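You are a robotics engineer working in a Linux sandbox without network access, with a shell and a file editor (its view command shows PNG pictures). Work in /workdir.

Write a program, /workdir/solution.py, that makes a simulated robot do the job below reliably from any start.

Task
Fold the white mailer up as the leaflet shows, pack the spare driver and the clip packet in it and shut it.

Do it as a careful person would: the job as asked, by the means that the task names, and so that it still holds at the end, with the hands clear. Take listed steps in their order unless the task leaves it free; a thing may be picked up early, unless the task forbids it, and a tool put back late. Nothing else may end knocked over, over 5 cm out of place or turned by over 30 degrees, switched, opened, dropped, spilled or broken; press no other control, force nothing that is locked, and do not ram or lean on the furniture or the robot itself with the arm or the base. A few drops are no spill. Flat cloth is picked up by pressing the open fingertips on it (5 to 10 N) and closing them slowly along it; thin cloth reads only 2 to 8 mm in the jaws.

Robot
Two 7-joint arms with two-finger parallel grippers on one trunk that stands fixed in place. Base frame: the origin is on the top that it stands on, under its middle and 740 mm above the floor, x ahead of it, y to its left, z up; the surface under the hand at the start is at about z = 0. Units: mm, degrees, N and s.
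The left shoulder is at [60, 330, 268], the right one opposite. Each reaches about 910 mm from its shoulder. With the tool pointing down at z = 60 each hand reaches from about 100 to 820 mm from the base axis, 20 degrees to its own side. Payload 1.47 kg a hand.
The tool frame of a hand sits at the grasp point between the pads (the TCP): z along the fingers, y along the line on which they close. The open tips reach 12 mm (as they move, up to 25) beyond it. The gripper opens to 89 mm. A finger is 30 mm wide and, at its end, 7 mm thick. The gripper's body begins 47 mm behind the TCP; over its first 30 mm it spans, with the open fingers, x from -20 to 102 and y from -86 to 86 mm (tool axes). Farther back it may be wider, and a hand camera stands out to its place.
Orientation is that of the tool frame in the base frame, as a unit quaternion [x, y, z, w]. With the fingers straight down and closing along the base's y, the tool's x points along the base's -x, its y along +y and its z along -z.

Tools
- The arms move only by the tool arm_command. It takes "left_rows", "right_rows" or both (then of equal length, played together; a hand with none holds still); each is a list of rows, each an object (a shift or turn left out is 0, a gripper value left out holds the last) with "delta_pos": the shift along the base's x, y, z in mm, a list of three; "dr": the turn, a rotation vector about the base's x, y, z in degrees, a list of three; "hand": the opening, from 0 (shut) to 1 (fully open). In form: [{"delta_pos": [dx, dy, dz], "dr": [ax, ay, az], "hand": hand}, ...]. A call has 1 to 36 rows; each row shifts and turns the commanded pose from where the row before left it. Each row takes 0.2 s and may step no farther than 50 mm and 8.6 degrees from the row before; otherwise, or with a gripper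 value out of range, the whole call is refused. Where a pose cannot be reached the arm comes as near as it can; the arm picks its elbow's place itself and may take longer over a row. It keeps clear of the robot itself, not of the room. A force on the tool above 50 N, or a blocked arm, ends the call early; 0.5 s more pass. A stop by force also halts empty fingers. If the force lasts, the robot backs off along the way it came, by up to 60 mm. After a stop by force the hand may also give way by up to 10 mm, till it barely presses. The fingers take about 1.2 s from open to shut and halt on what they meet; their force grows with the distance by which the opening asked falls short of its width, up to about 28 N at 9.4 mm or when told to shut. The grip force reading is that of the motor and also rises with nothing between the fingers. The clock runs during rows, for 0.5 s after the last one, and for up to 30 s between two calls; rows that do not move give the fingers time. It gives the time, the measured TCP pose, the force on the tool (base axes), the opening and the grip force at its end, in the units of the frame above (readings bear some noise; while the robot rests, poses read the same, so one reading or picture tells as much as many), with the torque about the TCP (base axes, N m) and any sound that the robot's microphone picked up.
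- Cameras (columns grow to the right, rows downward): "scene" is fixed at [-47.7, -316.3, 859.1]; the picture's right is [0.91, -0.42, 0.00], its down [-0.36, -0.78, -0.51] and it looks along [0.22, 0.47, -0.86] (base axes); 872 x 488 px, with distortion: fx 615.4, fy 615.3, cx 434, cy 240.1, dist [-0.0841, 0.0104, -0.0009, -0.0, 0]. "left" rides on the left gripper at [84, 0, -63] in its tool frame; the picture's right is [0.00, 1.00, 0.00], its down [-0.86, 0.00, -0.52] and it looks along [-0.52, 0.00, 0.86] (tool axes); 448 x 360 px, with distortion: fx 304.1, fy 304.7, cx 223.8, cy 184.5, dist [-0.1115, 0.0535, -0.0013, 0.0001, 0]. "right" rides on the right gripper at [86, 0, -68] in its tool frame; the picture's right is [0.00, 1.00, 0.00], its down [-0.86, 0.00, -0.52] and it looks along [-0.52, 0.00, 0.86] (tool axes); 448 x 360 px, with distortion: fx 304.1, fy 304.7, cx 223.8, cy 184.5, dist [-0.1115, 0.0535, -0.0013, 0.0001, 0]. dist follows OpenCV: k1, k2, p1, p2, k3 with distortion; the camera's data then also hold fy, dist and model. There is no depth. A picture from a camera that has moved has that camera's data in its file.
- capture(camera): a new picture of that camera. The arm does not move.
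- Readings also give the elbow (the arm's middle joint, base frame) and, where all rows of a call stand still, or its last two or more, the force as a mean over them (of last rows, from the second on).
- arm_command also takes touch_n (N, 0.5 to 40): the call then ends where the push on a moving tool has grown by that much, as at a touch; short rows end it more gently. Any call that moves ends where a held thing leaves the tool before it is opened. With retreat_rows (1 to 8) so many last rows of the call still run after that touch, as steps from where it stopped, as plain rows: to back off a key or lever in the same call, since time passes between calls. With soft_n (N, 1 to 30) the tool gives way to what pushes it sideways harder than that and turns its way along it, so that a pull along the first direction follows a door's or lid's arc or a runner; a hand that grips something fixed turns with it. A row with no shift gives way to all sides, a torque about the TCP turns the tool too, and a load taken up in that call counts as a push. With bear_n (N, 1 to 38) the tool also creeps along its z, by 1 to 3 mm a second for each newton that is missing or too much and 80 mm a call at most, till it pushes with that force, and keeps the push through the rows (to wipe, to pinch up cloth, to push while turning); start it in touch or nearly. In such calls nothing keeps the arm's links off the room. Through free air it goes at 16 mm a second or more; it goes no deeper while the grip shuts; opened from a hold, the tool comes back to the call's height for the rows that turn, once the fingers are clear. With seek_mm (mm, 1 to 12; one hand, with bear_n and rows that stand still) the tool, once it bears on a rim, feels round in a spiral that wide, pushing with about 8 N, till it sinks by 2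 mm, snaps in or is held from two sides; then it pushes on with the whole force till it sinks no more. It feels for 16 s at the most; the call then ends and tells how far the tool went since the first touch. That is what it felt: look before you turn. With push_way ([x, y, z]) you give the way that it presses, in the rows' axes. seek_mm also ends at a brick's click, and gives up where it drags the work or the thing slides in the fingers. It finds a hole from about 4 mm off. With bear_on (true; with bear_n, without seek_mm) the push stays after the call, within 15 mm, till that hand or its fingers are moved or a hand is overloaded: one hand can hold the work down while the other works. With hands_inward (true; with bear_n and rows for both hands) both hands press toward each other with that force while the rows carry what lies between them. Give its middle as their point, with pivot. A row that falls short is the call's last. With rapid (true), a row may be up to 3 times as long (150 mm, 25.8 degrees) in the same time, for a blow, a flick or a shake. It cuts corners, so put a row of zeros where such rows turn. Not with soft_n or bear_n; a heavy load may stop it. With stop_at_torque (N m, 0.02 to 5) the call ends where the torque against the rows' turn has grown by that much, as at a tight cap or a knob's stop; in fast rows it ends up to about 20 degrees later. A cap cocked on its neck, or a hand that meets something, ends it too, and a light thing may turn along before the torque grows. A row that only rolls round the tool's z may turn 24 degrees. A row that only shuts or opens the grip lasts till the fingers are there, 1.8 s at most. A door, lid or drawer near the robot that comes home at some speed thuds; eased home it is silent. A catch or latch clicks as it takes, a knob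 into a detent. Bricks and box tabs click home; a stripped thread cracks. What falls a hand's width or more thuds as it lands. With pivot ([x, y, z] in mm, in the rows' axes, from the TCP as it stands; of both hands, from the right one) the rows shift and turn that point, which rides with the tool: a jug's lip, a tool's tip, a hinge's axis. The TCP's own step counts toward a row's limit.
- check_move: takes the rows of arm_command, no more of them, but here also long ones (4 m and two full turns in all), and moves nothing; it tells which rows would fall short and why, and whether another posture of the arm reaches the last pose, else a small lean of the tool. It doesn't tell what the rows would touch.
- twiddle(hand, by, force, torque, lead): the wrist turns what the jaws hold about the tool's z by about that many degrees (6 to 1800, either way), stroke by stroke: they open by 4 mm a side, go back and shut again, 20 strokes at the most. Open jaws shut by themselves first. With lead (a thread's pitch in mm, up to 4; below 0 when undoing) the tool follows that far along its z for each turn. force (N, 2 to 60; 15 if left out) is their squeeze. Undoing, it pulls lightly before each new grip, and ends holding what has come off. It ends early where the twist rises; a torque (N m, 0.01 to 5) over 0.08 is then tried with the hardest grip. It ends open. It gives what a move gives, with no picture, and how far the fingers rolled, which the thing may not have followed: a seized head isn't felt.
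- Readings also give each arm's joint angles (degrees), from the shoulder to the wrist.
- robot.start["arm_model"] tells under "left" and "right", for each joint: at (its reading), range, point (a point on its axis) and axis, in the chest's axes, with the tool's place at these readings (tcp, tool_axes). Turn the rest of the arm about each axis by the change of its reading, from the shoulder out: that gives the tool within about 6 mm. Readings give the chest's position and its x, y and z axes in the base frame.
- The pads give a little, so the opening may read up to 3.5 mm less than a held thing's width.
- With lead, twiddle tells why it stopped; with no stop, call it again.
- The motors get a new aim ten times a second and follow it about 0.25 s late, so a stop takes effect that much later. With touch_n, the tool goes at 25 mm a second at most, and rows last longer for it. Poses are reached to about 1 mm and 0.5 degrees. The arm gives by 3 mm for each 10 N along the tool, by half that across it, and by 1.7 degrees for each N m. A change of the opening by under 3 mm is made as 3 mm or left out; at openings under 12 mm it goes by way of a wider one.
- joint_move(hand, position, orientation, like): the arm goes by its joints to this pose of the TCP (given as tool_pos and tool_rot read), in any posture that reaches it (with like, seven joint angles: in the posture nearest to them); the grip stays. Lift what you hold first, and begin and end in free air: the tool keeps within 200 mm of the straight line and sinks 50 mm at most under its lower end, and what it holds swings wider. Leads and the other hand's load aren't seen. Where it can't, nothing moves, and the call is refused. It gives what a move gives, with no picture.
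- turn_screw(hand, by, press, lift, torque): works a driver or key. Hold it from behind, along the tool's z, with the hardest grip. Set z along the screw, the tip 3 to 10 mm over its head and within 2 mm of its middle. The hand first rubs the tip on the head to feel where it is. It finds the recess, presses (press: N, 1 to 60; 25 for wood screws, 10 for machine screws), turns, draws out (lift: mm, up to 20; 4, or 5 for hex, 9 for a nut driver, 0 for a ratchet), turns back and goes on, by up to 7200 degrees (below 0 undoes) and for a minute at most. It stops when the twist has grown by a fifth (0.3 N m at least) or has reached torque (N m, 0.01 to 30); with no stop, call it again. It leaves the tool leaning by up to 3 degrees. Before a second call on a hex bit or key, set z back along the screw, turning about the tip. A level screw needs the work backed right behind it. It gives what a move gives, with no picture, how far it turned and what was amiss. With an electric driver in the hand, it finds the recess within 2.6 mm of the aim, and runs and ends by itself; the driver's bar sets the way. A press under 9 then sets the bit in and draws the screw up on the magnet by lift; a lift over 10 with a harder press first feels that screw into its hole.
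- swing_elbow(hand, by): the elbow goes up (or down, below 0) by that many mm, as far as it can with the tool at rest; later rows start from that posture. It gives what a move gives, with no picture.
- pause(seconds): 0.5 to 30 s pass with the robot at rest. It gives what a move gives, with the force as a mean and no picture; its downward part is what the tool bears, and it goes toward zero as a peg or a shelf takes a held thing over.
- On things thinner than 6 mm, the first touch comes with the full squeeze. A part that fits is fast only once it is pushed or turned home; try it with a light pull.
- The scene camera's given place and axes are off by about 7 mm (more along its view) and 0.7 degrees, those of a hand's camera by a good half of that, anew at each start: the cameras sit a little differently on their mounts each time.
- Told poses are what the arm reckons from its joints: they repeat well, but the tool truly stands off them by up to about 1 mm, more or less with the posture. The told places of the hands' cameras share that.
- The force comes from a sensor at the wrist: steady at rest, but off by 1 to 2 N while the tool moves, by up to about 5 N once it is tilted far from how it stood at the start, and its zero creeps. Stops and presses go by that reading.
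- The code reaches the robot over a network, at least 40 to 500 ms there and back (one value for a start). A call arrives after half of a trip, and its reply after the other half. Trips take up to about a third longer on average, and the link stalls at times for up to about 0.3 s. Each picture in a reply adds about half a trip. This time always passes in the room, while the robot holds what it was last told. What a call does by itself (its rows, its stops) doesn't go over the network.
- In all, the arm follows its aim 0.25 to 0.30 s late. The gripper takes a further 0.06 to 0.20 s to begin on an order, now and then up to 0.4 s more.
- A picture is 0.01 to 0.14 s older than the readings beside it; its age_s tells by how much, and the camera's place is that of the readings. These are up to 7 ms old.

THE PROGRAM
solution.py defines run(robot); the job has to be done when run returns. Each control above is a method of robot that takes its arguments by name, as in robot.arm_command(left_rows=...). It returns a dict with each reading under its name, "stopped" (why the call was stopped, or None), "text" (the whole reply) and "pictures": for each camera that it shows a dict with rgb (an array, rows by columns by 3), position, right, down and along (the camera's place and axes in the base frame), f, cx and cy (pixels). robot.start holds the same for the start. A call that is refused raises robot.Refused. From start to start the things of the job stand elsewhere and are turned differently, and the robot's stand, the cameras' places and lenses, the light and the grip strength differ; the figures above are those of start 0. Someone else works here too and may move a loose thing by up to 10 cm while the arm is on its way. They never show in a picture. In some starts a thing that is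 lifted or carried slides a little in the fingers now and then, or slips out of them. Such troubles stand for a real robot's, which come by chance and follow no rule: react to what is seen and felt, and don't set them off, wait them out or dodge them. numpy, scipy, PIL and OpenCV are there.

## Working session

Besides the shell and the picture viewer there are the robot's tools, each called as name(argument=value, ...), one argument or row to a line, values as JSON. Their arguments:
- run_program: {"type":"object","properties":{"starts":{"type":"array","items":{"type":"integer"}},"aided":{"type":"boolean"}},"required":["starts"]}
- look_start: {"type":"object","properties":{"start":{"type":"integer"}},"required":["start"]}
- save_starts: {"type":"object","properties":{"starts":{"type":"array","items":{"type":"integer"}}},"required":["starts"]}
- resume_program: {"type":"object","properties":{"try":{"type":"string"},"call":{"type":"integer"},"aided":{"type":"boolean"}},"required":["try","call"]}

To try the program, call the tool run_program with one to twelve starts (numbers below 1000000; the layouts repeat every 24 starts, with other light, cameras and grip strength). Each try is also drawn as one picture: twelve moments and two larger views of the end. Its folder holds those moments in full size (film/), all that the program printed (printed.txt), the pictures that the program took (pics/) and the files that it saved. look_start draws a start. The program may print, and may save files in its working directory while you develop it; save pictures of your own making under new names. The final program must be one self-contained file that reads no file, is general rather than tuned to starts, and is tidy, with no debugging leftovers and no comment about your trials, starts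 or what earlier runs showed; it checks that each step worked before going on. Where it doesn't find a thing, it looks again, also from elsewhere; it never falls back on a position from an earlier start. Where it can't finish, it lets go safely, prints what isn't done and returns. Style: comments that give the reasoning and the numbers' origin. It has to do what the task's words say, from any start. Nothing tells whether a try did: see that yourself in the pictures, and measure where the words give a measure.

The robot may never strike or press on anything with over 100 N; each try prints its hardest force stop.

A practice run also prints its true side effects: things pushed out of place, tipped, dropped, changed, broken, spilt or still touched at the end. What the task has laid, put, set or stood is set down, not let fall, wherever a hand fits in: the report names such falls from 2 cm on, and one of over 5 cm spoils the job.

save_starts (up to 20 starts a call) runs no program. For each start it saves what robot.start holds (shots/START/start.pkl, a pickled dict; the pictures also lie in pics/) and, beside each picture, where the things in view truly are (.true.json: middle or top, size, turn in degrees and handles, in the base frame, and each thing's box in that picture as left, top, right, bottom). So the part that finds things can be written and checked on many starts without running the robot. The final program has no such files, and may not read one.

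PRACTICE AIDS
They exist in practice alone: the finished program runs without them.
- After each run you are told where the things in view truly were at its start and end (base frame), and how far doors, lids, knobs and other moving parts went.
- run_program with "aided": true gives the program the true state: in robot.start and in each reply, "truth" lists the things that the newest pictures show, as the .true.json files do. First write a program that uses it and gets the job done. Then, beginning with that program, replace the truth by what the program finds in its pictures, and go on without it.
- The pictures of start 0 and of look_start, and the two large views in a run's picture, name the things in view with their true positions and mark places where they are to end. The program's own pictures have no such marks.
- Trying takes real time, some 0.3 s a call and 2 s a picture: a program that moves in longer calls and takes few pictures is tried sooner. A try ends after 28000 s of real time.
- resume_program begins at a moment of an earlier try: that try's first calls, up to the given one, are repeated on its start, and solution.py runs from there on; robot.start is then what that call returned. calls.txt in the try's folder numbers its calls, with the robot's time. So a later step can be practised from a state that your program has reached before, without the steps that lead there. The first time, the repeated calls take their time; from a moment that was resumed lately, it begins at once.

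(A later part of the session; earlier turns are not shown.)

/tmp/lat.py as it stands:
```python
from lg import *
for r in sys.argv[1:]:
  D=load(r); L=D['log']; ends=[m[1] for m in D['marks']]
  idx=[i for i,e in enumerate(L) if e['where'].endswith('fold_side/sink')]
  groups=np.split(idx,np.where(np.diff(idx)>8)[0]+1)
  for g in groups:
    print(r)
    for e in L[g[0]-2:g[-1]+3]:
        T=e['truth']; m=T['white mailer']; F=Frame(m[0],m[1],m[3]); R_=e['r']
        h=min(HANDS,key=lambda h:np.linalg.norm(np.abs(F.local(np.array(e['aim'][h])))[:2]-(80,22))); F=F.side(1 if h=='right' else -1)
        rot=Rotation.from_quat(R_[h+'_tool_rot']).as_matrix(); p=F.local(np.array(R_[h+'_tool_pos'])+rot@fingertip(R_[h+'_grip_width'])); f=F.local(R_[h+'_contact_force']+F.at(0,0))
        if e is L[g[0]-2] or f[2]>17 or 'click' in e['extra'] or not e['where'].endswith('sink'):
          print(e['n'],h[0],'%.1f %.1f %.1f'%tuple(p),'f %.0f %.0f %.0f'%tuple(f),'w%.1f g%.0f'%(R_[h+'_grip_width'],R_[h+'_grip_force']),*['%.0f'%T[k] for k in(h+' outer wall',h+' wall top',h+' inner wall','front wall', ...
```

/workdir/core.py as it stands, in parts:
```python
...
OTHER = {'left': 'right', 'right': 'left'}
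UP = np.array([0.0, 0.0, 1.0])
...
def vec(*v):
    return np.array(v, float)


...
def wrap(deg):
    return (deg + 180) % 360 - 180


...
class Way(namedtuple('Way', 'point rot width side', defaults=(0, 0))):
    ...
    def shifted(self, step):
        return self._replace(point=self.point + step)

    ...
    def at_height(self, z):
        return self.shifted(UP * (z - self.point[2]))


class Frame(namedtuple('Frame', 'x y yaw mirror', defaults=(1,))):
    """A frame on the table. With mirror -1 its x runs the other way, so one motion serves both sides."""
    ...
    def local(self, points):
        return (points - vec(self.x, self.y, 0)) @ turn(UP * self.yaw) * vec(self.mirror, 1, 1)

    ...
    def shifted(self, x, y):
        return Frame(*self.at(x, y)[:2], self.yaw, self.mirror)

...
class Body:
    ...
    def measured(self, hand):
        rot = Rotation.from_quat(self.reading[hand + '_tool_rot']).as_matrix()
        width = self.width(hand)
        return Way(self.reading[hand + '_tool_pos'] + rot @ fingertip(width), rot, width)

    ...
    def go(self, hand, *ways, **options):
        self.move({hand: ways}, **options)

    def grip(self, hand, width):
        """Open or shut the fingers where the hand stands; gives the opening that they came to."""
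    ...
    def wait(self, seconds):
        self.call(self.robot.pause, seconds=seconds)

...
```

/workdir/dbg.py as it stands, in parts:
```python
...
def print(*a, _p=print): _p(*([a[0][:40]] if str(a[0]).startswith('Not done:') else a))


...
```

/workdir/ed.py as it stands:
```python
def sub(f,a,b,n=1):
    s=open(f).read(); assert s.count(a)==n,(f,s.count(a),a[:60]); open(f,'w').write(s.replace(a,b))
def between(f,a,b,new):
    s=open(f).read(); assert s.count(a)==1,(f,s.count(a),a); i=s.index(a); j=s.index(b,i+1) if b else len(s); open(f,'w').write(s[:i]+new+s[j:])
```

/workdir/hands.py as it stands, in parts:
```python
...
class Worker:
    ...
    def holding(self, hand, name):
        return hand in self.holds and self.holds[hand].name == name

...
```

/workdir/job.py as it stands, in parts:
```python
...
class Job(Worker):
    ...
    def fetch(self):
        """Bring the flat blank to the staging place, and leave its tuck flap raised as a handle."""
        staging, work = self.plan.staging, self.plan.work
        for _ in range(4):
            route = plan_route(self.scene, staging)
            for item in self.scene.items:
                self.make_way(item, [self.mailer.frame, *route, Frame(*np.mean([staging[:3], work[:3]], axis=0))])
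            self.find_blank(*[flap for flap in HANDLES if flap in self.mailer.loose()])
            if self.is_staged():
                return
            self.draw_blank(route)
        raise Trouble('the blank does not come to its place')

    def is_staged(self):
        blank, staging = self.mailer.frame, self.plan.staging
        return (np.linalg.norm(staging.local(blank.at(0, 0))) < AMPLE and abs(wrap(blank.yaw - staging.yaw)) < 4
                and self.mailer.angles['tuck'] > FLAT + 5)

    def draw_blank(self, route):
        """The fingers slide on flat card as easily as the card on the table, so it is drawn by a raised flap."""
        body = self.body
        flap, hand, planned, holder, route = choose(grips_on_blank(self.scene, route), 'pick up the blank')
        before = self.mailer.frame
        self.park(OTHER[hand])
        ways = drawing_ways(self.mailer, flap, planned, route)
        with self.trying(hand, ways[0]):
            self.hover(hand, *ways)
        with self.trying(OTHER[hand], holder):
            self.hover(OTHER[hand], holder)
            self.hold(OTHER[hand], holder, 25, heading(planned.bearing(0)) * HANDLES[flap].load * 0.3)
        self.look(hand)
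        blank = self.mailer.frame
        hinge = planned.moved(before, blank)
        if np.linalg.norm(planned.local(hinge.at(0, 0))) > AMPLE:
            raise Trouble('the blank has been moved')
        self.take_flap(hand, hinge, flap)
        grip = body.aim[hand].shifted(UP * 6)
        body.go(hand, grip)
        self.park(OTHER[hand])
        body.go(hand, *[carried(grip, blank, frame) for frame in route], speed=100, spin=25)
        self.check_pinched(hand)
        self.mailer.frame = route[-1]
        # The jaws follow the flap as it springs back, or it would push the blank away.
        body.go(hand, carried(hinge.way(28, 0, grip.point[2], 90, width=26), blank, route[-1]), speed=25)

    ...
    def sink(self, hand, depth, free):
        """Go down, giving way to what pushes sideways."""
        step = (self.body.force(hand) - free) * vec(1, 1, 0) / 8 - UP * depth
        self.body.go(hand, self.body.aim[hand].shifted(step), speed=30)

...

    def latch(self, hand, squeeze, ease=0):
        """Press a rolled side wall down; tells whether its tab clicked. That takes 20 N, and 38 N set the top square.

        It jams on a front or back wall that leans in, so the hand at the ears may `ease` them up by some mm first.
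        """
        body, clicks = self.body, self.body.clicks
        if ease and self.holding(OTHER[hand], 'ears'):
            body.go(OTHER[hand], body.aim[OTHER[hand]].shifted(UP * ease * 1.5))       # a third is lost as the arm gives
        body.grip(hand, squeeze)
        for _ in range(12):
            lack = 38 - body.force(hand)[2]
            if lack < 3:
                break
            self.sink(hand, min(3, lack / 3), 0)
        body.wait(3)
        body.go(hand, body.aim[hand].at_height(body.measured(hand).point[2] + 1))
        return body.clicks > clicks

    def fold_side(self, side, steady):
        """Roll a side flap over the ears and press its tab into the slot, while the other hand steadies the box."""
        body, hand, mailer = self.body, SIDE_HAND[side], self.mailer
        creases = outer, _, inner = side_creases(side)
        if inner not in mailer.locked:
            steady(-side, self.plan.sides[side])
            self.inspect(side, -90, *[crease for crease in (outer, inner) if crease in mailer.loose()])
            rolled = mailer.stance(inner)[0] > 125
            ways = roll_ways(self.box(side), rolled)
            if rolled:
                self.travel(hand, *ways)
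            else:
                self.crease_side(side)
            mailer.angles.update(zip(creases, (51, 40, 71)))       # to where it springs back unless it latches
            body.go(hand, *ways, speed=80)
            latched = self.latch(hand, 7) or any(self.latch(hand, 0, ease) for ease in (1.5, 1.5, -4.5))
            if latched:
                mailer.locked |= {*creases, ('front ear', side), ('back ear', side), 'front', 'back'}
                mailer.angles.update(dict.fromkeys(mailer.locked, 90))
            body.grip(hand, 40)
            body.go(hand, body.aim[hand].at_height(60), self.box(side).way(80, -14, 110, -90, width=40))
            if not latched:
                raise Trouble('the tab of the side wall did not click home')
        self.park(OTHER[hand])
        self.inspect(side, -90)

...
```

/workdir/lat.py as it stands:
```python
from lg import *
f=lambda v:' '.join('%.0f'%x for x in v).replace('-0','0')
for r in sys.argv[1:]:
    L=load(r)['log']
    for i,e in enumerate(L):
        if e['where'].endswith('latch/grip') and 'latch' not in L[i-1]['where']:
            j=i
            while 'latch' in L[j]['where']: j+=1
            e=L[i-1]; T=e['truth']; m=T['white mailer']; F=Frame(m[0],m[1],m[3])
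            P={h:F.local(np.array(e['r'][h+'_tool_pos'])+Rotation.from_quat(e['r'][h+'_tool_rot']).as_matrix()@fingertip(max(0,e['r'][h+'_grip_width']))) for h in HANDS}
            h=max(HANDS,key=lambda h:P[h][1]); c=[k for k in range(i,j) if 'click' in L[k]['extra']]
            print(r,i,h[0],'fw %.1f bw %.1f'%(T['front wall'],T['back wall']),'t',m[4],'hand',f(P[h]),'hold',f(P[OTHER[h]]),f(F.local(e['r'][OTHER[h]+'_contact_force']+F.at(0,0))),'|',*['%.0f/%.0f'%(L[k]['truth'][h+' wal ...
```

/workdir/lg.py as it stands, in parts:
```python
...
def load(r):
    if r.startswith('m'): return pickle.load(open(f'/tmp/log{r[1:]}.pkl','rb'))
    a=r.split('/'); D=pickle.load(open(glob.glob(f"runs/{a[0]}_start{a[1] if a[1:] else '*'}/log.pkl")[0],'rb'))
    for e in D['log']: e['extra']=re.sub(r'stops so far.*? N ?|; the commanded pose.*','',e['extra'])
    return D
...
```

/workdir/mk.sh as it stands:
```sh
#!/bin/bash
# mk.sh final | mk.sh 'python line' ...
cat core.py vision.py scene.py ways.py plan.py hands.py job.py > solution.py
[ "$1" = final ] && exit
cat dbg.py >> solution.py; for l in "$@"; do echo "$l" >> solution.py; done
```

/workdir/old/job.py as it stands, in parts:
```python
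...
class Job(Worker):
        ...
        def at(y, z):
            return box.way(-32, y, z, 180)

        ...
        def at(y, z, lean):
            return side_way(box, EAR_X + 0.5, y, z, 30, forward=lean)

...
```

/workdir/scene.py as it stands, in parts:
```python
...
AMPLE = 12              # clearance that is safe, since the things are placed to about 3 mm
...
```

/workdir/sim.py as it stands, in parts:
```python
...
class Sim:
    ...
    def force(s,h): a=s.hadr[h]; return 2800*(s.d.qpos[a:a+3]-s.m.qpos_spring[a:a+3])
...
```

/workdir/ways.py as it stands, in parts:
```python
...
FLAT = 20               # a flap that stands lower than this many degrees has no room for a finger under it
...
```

```bash
cd /workdir && export OMP_NUM_THREADS=1 && cat > /tmp/st.py <<'E'
from lg import *
for d in sorted(glob.glob('runs/05[24]_start*')):
    D=pickle.load(open(d+'/log.pkl','rb')); 
    if not D['marks']: continue
    p=D['marks'][0][2]['plan']; S=Frame(*p[1][:3]); o=[]
    L=D['log']
    for i,e in enumerate(L[:-1]):
        if 'draw_blank' in e['where'] and 'draw_blank' not in L[i+1]['where']:
            t=[]
            j=i
            while 'draw_blank' in L[j]['where']: j-=1
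            for k in (j,i-1,i,i+3):
                m=L[k]['truth']['white mailer']; q=S.local(vec(m[0],m[1],0)); t.append('(%.0f %.0f %.0f)'%(q[0],q[1],wrap(m[3]-S.yaw)))
            o.append('>'.join(t))
    print(d[5:],*o,sep='\n    ')
E
PYTHONPATH=$PYTHONPATH:. python /tmp/st.py | head -70
```

```text
052_start100
    (-155 -15 -26)>(1 -0 0)>(1 -12 0)>(1 -12 0)
052_start101
    (-56 18 38)>(-2 -2 0)>(-2 -10 0)>(-2 -10 0)
052_start103
    (165 -56 -21)>(83 -48 -11)>(106 -52 -10)>(106 -52 -10)
    (106 -52 -10)>(-1 -1 0)>(-0 -13 0)>(-0 -13 0)
    (-0 -13 0)>(-1 0 0)>(-1 -11 0)>(-1 -11 0)
052_start106
    (-161 -81 -56)>(1 -1 0)>(1 -9 0)>(1 -9 0)
052_start107
    (110 -46 -5)>(108 -47 -6)>(108 -47 -6)>(108 -47 -6)
    (106 -46 -6)>(104 -47 -7)>(104 -47 -7)>(104 -47 -7)
    (103 -47 -6)>(4 -3 0)>(3 -12 0)>(3 -12 0)
    (3 -12 0)>(1 -0 0)>(1 -9 0)>(1 -9 0)
052_start110
    (-206 -132 -22)>(-2 -2 0)>(-2 -13 0)>(-2 -13 0)
    (-2 -13 0)>(0 0 0)>(-0 -11 0)>(-0 -11 0)
052_start114
    (-264 -124 -17)>(-0 -2 0)>(2 -12 0)>(2 -12 0)
052_start96
    (-152 -85 5)>(-4 -3 0)>(-3 -11 0)>(-3 -11 0)
054_start104
    (185 -45 63)>(2 -2 0)>(1 -10 0)>(1 -10 0)
054_start105
    (-204 -43 -32)>(-0 -1 0)>(1 -12 0)>(1 -12 0)
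054_start108
    (-175 -72 -24)>(1 -1 0)>(1 -12 0)>(1 -12 0)
054_start116
    (214 -103 -28)>(108 -73 -14)>(131 -76 -13)>(131 -76 -13)
    (131 -76 -13)>(-1 0 0)>(-1 -11 0)>(-1 -11 0)
054_start117
    (-177 -19 53)>(-61 -34 17)>(-76 -39 16)>(-76 -39 16)
    (-76 -39 16)>(1 -2 0)>(1 -15 0)>(1 -15 0)
    (1 -15 0)>(1 -1 0)>(1 -15 0)>(1 -15 0)
    (1 -15 0)>(1 -1 0)>(1 -12 0)>(1 -12 0)
054_start134
    (-206 -132 -22)>(2 -0 0)>(1 -11 0)>(1 -11 0)
054_start138
    (-264 -124 -17)>(1 1 0)>(-0 -11 0)>(-0 -11 0)
    (-0 -11 0)>(0 0 0)>(-1 -9 0)>(-1 -9 0)
054_start97
    (166 -90 17)>(0 0 0)>(-3 -11 0)>(-3 -11 0)
```

```bash
cd /workdir && cat > /tmp/e.py <<'E'
from ed import *
between('job.py','    def latch(self','    def fold_side(','''    def press_wall(self, hand, squeeze):
        """Press a rolled side wall down; tells whether its tab clicked. That takes 20 N; 38 N set the top square."""
        body, clicks = self.body, self.body.clicks
        body.grip(hand, squeeze)
        for _ in range(12):
            lack = 38 - body.force(hand)[2]
            if lack < 3:
                break
            self.sink(hand, min(3, lack / 3), 0)
        body.wait(3)
        body.go(hand, body.aim[hand].at_height(body.measured(hand).point[2] + 1))
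        return body.clicks > clicks

    def latch(self, hand):
        """Bring the tab of a rolled side wall into its slot; tells whether it went in.

        If it sticks on the floor, the jaws draw it in with their full force. If the wall still jams, it is caught
        on a front or back wall that leans in, and those spring back once the other hand eases its grip on the ears.
        """
        body = self.body
        if self.press_wall(hand, 7) or self.press_wall(hand, 0):
            return True
        body.go(hand, body.aim[hand].shifted(UP * 3))
        if self.holding(OTHER[hand], 'ears'):
            body.grip(OTHER[hand], 14)
        body.grip(hand, 16)
        return any(self.press_wall(hand, squeeze) for squeeze in (7, 0, 0))

''')
sub('job.py',"self.latch(hand, 7) or any(self.latch(hand, 0, ease) for ease in (1.5, 1.5, -4.5))","self.latch(hand)")
between('job.py','    def is_staged(self','    def draw_blank','''    def is_staged(self):
        """The tuck flap shoves the blank back by about 10 mm when it is let go, which does no harm."""
        blank, staging = self.mailer.frame, self.plan.staging
        return (np.linalg.norm(staging.local(blank.at(0, 10))) < AMPLE and abs(wrap(blank.yaw - staging.yaw)) < 4
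                and self.mailer.angles['tuck'] > FLAT + 5)

''')
sub('job.py',"""        for _ in range(4):
            route = plan_route""","""        for _ in range(5):
            route = plan_route""")
E
PYTHONPATH=. python /tmp/e.py && ./mk.sh "
def run(robot):
    job = Job(robot); b = job.body; print(state()); job.holds['right'] = Hold('ears', None)
    b.aim['right'] = b.told['right'] = b.aim['right'].opened(0)
    pw = job.press_wall
    def f(*a):
        r = pw(*a); print(r, state(), b.width('left')); return r
    job.press_wall = f
    job.latch('left'); save()
"
```

```text
(no output)
```

resume_program(
  try="054_start108",
  call=272,
  aided=true,
)

```text
start 108: the program ran to its end; ended at 624 s after 32 calls; force stops 0; side effects: spares box left side is still touched; spares box left inner is still touched; picture: runs/057_start108/film.png
truly, at the start (base frame, mm): white mailer middle [83.0, 175.0, 2.0], turned -114.0 degrees; spare driver middle [211.0, 572.0, 11.0], turned -9.0 degrees; white mailer inside top [86.0, 173.0, 3.0], turned -114.0 degrees; clip packet middle [160.0, -185.0, 9.0], turned -13.0 degrees; leaflet middle [488.0, 310.0, 133.0], turned -75.0 degrees; white mailer tuck flap middle [298.0, 81.0, 2.0], turned to -0.0 degrees (shut 90.0, open 0.0); white mailer left inner wall middle [156.0, 344.0, 2.0], turned to -0.0 degrees (shut 90.0, open 0.0); white mailer lid middle [229.0, 111.0, 2.0], turned to -0.0 degrees (shut 90.0, open 0.0); white mailer left lid wing middle [266.0, 199.0, 2.0], turned to 0.0 degrees (shut 90.0, open 0.0); white mailer left wall top middle [143.0, 312.0, 2.0], turned to -0.0 degrees (shut 90.0, open 0.0); white mailer right lid wing middle [191.0, 25.0, 2.0],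 turned to 0.0 degrees (shut 90.0, open 0.0); white mailer left back ear middle [196.0, 236.0, 2.0], turned to 0.0 degrees (shut 90.0, open 0.0); white mailer left outer wall middle [129.0, 280.0, 2.0], turned to -0.0 degrees (shut 90.0, open 0.0); white mailer back wall middle [157.0, 143.0, 2.0], turned to -0.0 degrees (shut 90.0, open 0.0); white mailer right back ear middle [115.0, 51.0, 2.0], turned to 0.0 degrees (shut 90.0, open 0.0)
truly, at the end (base frame, mm): white mailer middle [304.0, -21.0, 2.0], turned -90.0 degrees; spare driver middle [211.0, 572.0, 11.0], turned -9.0 degrees; white mailer left inner wall middle [303.0, 56.0, 34.0], turned to 95.7 degrees (shut 90.0, open 0.0); white mailer left wall top middle [303.0, 59.0, 65.0], turned to 84.8 degrees (shut 90.0, open 0.0); white mailer right front ear middle [275.0, -101.0, 34.0], turned to 89.3 degrees (shut 90.0, open 0.0); white mailer right back ear middle [333.0, -102.0, 34.0], turned to 87.2 degrees (shut 90.0, open 0.0); white mailer right outer wall middle [305.0, -136.0, 3.0], turned to 0.0 degrees (shut 90.0, open 0.0); white mailer right wall top middle [305.0, -171.0, 4.0], turned to -0.3 degrees (shut 90.0, open 0.0); white mailer left lid wing middle [358.0, 75.0, 111.0], turned to -1.2 degrees (shut 90.0, open 0.0); white mailer back wall middle [354.0, -21.0, 34.0], turned to 87.3 degrees (shut 90.0, open 0.0); white mailer front wall middle [254.0, -21.0, 33.0], turned to 87.4 degrees (shut 90.0, open 0.0); white mailer right inner wall middle [305.0, -205.0, 4.0], turned to 0.2 degrees (shut 90.0, open 0.0); white mailer lid middle [358.0, -20.0, 113.0], turned to -0.2 degrees (shut 90.0, open 0.0); white mailer tuck flap middle [360.0, -19.0, 188.0], turned to 4.4 degrees (shut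 90.0, open 0.0); leaflet middle [488.0, 310.0, 133.0], turned -75.0 degrees
truly, parts that move: white mailer tuck flap turns from 90 (shut) to 0 (open) degrees: -0 at the start, -33.7 to 89.6 on the way, 4.4 at the end; white mailer left inner wall turns from 90 (shut) to 0 (open) degrees: -0 at the start, -0 to 105.7 on the way, 95.7 at the end; white mailer lid turns from 90 (shut) to 0 (open) degrees: -0 at the start, -0.2 to 6.7 on the way, -0.2 at the end; white mailer left lid wing turns from 90 (shut) to 0 (open) degrees: 0 at the start, -1.4 to 1.5 on the way, -1.2 at the end; white mailer left wall top turns from 90 (shut) to 0 (open) degrees: -0 at the start, -0.2 to 94.5 on the way, 84.8 at the end; white mailer right lid wing turns from 90 (shut) to 0 (open) degrees: 0 at the start, -1.5 to 1.5 on the way, -1.3 at the end; white mailer left back ear turns from 90 (shut) to 0 (open) degrees: 0 at the start, -2.2 to 152.3 on the way, 89.5 at the end; white mailer left outer wall turns from 90 (shut) to 0 (open) degrees: -0 at the start, -0.8 to 90.2 on the way, 89.9 at the end
#0 577s (305 -21 -90) bw=86 fw=89 lbe=89 liw=68 low=89 lwt=94 rbe=90 rfe=90
False #6 586s (305 -21 -90) 20.5
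False #12 595s (305 -21 -90) liw=72 lwt=92 20.0
False #22 610s (304 -22 -90) bw=80 fw=80 liw=96 lwt=76 15.2
True #32 624s (304 -21 -90 t1) bw=87 fw=87 lwt=85 9.7
```

```bash
cd /workdir && export OMP_NUM_THREADS=1 && python lg.py 057 0:40 | cut -c1-160 | head -40; python lat.py | head -40
```

```text
1 press_wall/grip L(-74 22 35)f(6 -2 13)w20 R(81 2 19)f(0 0 6)w3 wm=305 -21 1 -90 0 sd=211 572 11 -9 0 cp=320 -320 9 0 0 lwt=94 liw=69 low=89 rfe=90 lbe=89 rbe=
2 press_wall/sink L(-74 22 35)f(0 -4 23)w20 R(81 2 19)f(-1 0 6)w3 
3 L(-74 22 35)f(-2 -5 31)w20 R(81 2 19)f(-1 0 6)w3 
4 L(-74 22 35)f(-4 -4 36)w20 R(81 2 19)f(0 0 6)w3 
5 press_wall/wait L(-74 22 35)f(-3 -4 35)w20 R(81 2 18)f(-1 0 5)w3 
6 f/press_wall L(-74 22 35)f(5 0 13)w20 R(81 2 18)f(0 0 5)w3 
7 press_wall/grip L(-75 22 35)f(5 1 12)w20 R(81 2 18)f(-1 0 5)w3 
8 press_wall/sink L(-74 22 35)f(3 -1 18)w20 R(81 2 18)f(0 0 6)w3 
9 L(-75 22 35)f(-2 -2 28)w20 R(81 2 18)f(0 0 6)w3 
10 L(-74 22 35)f(-6 -4 38)w20 R(81 2 18)f(-1 0 5)w3 liw=70 
11 press_wall/wait L(-74 22 35)f(-5 -4 37)w20 R(81 2 18)f(-1 0 6)w3 lwt=92 
12 f/press_wall L(-75 22 35)f(5 0 13)w20 R(81 2 18)f(-1 0 5)w3 liw=72 
13 latch L(-75 22 35)f(6 2 5)w20 R(80 2 18)f(-1 0 5)w3 
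14 latch/grip L(-75 22 35)f(3 1 7)w20 R(81 2 18)f(0 0 0)w14 lwt=90 liw=74 rbe=87 bw=84 
15 L(-75 22 36)f(1 0 0)w19 R(81 2 18)f(0 0 0)w14 lwt=87 liw=79 fw=83 
16 press_wall/grip L(-77 22 36)f(0 0 2)w16 R(79 2 18)f(0 0 0)w14 lwt=80 liw=90 
17 press_wall/sink L(-77 22 35)f(0 0 16)w16 R(79 2 18)f(1 0 0)w14 bw=81 fw=81 
18 L(-77 23 35)f(-4 -2 25)w16 R(79 2 18)f(0 0 0)w14 liw=91 
19 L(-77 22 35)f(-4 -2 32)w16 R(79 2 18)f(0 0 0)w14 lwt=78 
20 L(-76 22 35)f(-6 -4 38)w16 R(79 2 18)f(0 0 0)w14 
21 press_wall/wait L(-76 22 35)f(-5 -4 37)w16 R(79 2 18)f(0 0 0)w14 liw=93 lbe=91 
22 f/press_wall L(-78 23 36)f(2 1 14)w15 R(79 2 18)f(0 0 0)w14 lwt=76 liw=96 lbe=89 
23 press_wall/grip L(-78 23 36)f(2 1 14)w15 R(79 2 18)f(0 0 0)w14 
24 press_wall/sink L(-78 23 35)f(-1 1 20)w15 R(79 2 18)f(0 0 0)w14 liw=98 
25 L(-78 23 35)f(-3 -2 29)w14 R(79 2 18)f(0 0 0)w14 lwt=74 
26 L(-77 23 34)f(-4 -2 33)w15 R(79 2 18)f(0 0 0)w14 liw=100 lbe=91 
27 L(-80 23 24)f(-2 0 13)w9 R(80 1 18)f(0 0 0)w14 liw=106 
28 L(-80 23 24)f(-4 -2 22)w9 R(80 1 18)f(0 0 0)w14 
29 L(-80 23 24)f(-5 -3 29)w9 R(80 1 18)f(0 0 0)w14 
30 L(-80 21 24)f(-7 -4 36)w10 R(80 2 18)f(0 0 0)w14 lwt=76 liw=104 
31 press_wall/wait L(-80 22 23)f(-6 -4 34)w10 R(80 2 18)f(0 0 0)w14 lwt=80 liw=100 heard: click
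32 f/press_wall L(-80 22 22)f(2 1 11)w10 R(80 2 18)f(0 0 0)w14 lwt=85 liw=96 bw=87 fw=87 
```

```bash
cd /workdir && cat > /tmp/e.py <<'E'
from ed import *
between('job.py','''        if self.press_wall(hand, 7) or self.press_wall(hand, 0):''','    def fold_side(','''        if self.press_wall(hand, 7):
            return True
        if not self.press_wall(hand, 0):
            body.go(hand, body.aim[hand].shifted(UP * 3))
            if self.holding(OTHER[hand], 'ears'):
                body.grip(OTHER[hand], 14)
            body.grip(hand, 16)
            if not any(self.press_wall(hand, squeeze) for squeeze in (7, 0, 0, 0)):
                return False
        self.press_wall(hand, 7)        # after a late click the top isn't square yet
        return True

''')
E
PYTHONPATH=. python /tmp/e.py && ./mk.sh "
def run(robot):
    job = Job(robot); b = job.body; print(state()); job.holds['right'] = Hold('ears', None)
    b.aim['right'] = b.told['right'] = b.aim['right'].opened(0)
    b.aim['left'] = b.told['left'] = b.aim['left'].opened(11).shifted(-UP * 6)
    pw = job.press_wall
    def f(*a):
        r = pw(*a); print(r, state(), b.width('left')); return r
    job.press_wall = f
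    job.latch('left'); b.grip('left', 40); b.go('left', b.aim['left'].at_height(80)); b.wait(20); print(state(), TRUTH['left wall top']['now']); save()
"
```

```text
(no output)
```

resume_program(
  try="054_start108",
  call=272,
  aided=true,
)

```text
start 108: the program ran to its end; ended at 655 s after 42 calls; force stops 0; side effects: none; picture: runs/058_start108/film.png
truly, at the start (base frame, mm): white mailer middle [83.0, 175.0, 2.0], turned -114.0 degrees; spare driver middle [211.0, 572.0, 11.0], turned -9.0 degrees; white mailer inside top [86.0, 173.0, 3.0], turned -114.0 degrees; clip packet middle [160.0, -185.0, 9.0], turned -13.0 degrees; leaflet middle [488.0, 310.0, 133.0], turned -75.0 degrees; white mailer tuck flap middle [298.0, 81.0, 2.0], turned to -0.0 degrees (shut 90.0, open 0.0); white mailer left inner wall middle [156.0, 344.0, 2.0], turned to -0.0 degrees (shut 90.0, open 0.0); white mailer lid middle [229.0, 111.0, 2.0], turned to -0.0 degrees (shut 90.0, open 0.0); white mailer left lid wing middle [266.0, 199.0, 2.0], turned to 0.0 degrees (shut 90.0, open 0.0); white mailer left wall top middle [143.0, 312.0, 2.0], turned to -0.0 degrees (shut 90.0, open 0.0); white mailer right lid wing middle [191.0, 25.0, 2.0], turned to 0.0 degrees (shut 90.0, open 0.0); white mailer left back ear middle [196.0, 236.0, 2.0], turned to 0.0 degrees (shut 90.0, open 0.0); white mailer left outer wall middle [129.0, 280.0, 2.0], turned to -0.0 degrees (shut 90.0, open 0.0); white mailer back wall middle [157.0, 143.0, 2.0], turned to -0.0 degrees (shut 90.0, open 0.0); white mailer right back ear middle [115.0, 51.0, 2.0], turned to 0.0 degrees (shut 90.0, open 0.0)
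truly, at the end (base frame, mm): white mailer middle [300.0, -15.0, 2.0], turned -90.0 degrees; spare driver middle [211.0, 572.0, 11.0], turned -9.0 degrees; white mailer inside top [304.0, -15.0, 3.0], turned -90.0 degrees; white mailer right back ear middle [328.0, -96.0, 32.0], turned to 87.3 degrees (shut 90.0, open 0.0); white mailer right front ear middle [272.0, -95.0, 32.0], turned to 89.2 degrees (shut 90.0, open 0.0); white mailer left wall top middle [300.0, 65.0, 64.0], turned to 93.3 degrees (shut 90.0, open 0.0); white mailer left lid wing middle [351.0, 80.0, 112.0], turned to -1.2 degrees (shut 90.0, open 0.0); white mailer right outer wall middle [300.0, -130.0, 2.0], turned to 0.0 degrees (shut 90.0, open 0.0); white mailer left inner wall middle [300.0, 61.0, 33.0], turned to 86.0 degrees (shut 90.0, open 0.0); white mailer left outer wall middle [300.0, 68.0, 33.0], turned to 89.6 degrees (shut 90.0, open 0.0); white mailer left back ear middle [328.0, 65.0, 32.0], turned to 89.4 degrees (shut 90.0, open 0.0); white mailer right wall top middle [300.0, -165.0, 2.0], turned to -0.2 degrees (shut 90.0, open 0.0); white mailer left front ear middle [271.0, 65.0, 32.0], turned to 89.4 degrees (shut 90.0, open 0.0); white mailer lid middle [351.0, -15.0, 112.0], turned to -0.1 degrees (shut 90.0, open 0.0); white mailer back wall middle [349.0, -15.0, 33.0], turned to 88.7 degrees (shut 90.0, open 0.0); white mailer front wall middle [250.0, -15.0, 33.0], turned to 88.7 degrees (shut 90.0, open 0.0)
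truly, parts that move: white mailer tuck flap turns from 90 (shut) to 0 (open) degrees: -0 at the start, -0 to -0 on the way, -0 at the end; white mailer left inner wall turns from 90 (shut) to 0 (open) degrees: -0 at the start, -0 to 110.2 on the way, 86 at the end; white mailer lid turns from 90 (shut) to 0 (open) degrees: -0 at the start, -0.2 to -0 on the way, -0.1 at the end; white mailer left lid wing turns from 90 (shut) to 0 (open) degrees: 0 at the start, -1.2 to 0 on the way, -1.2 at the end; white mailer left wall top turns from 90 (shut) to 0 (open) degrees: -0 at the start, -0 to 94.8 on the way, 93.3 at the end; white mailer right lid wing turns from 90 (shut) to 0 (open) degrees: 0 at the start, 0 to 0 on the way, 0 at the end; white mailer left back ear turns from 90 (shut) to 0 (open) degrees: 0 at the start, 0 to 90 on the way, 89.4 at the end; white mailer left outer wall turns from 90 (shut) to 0 (open) degrees: -0 at the start, -0 to 90.4 on the way, 89.6 at the end
#0 577s (305 -21 -90) bw=86 fw=89 lbe=89 lfe=89 liw=68 low=89 lwt=94 rbe=90 rfe=90
False #6 586s (304 -20 -90) liw=76 lwt=89 19.1
False #14 598s (304 -20 -89) liw=110 lwt=70 9.2
True #32 621s (301 -17 -90) liw=86 lwt=95 9.7
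False #39 631s (300 -15 -90) bw=89 9.7
#42 655s (300 -15 -90) 93.3
```

```bash
cd /workdir && mkdir -p old/v5 && cp core.py vision.py scene.py ways.py plan.py hands.py job.py old/v5/ && ./mk.sh ATTEMPTS=3
```

```text
(no output)
```

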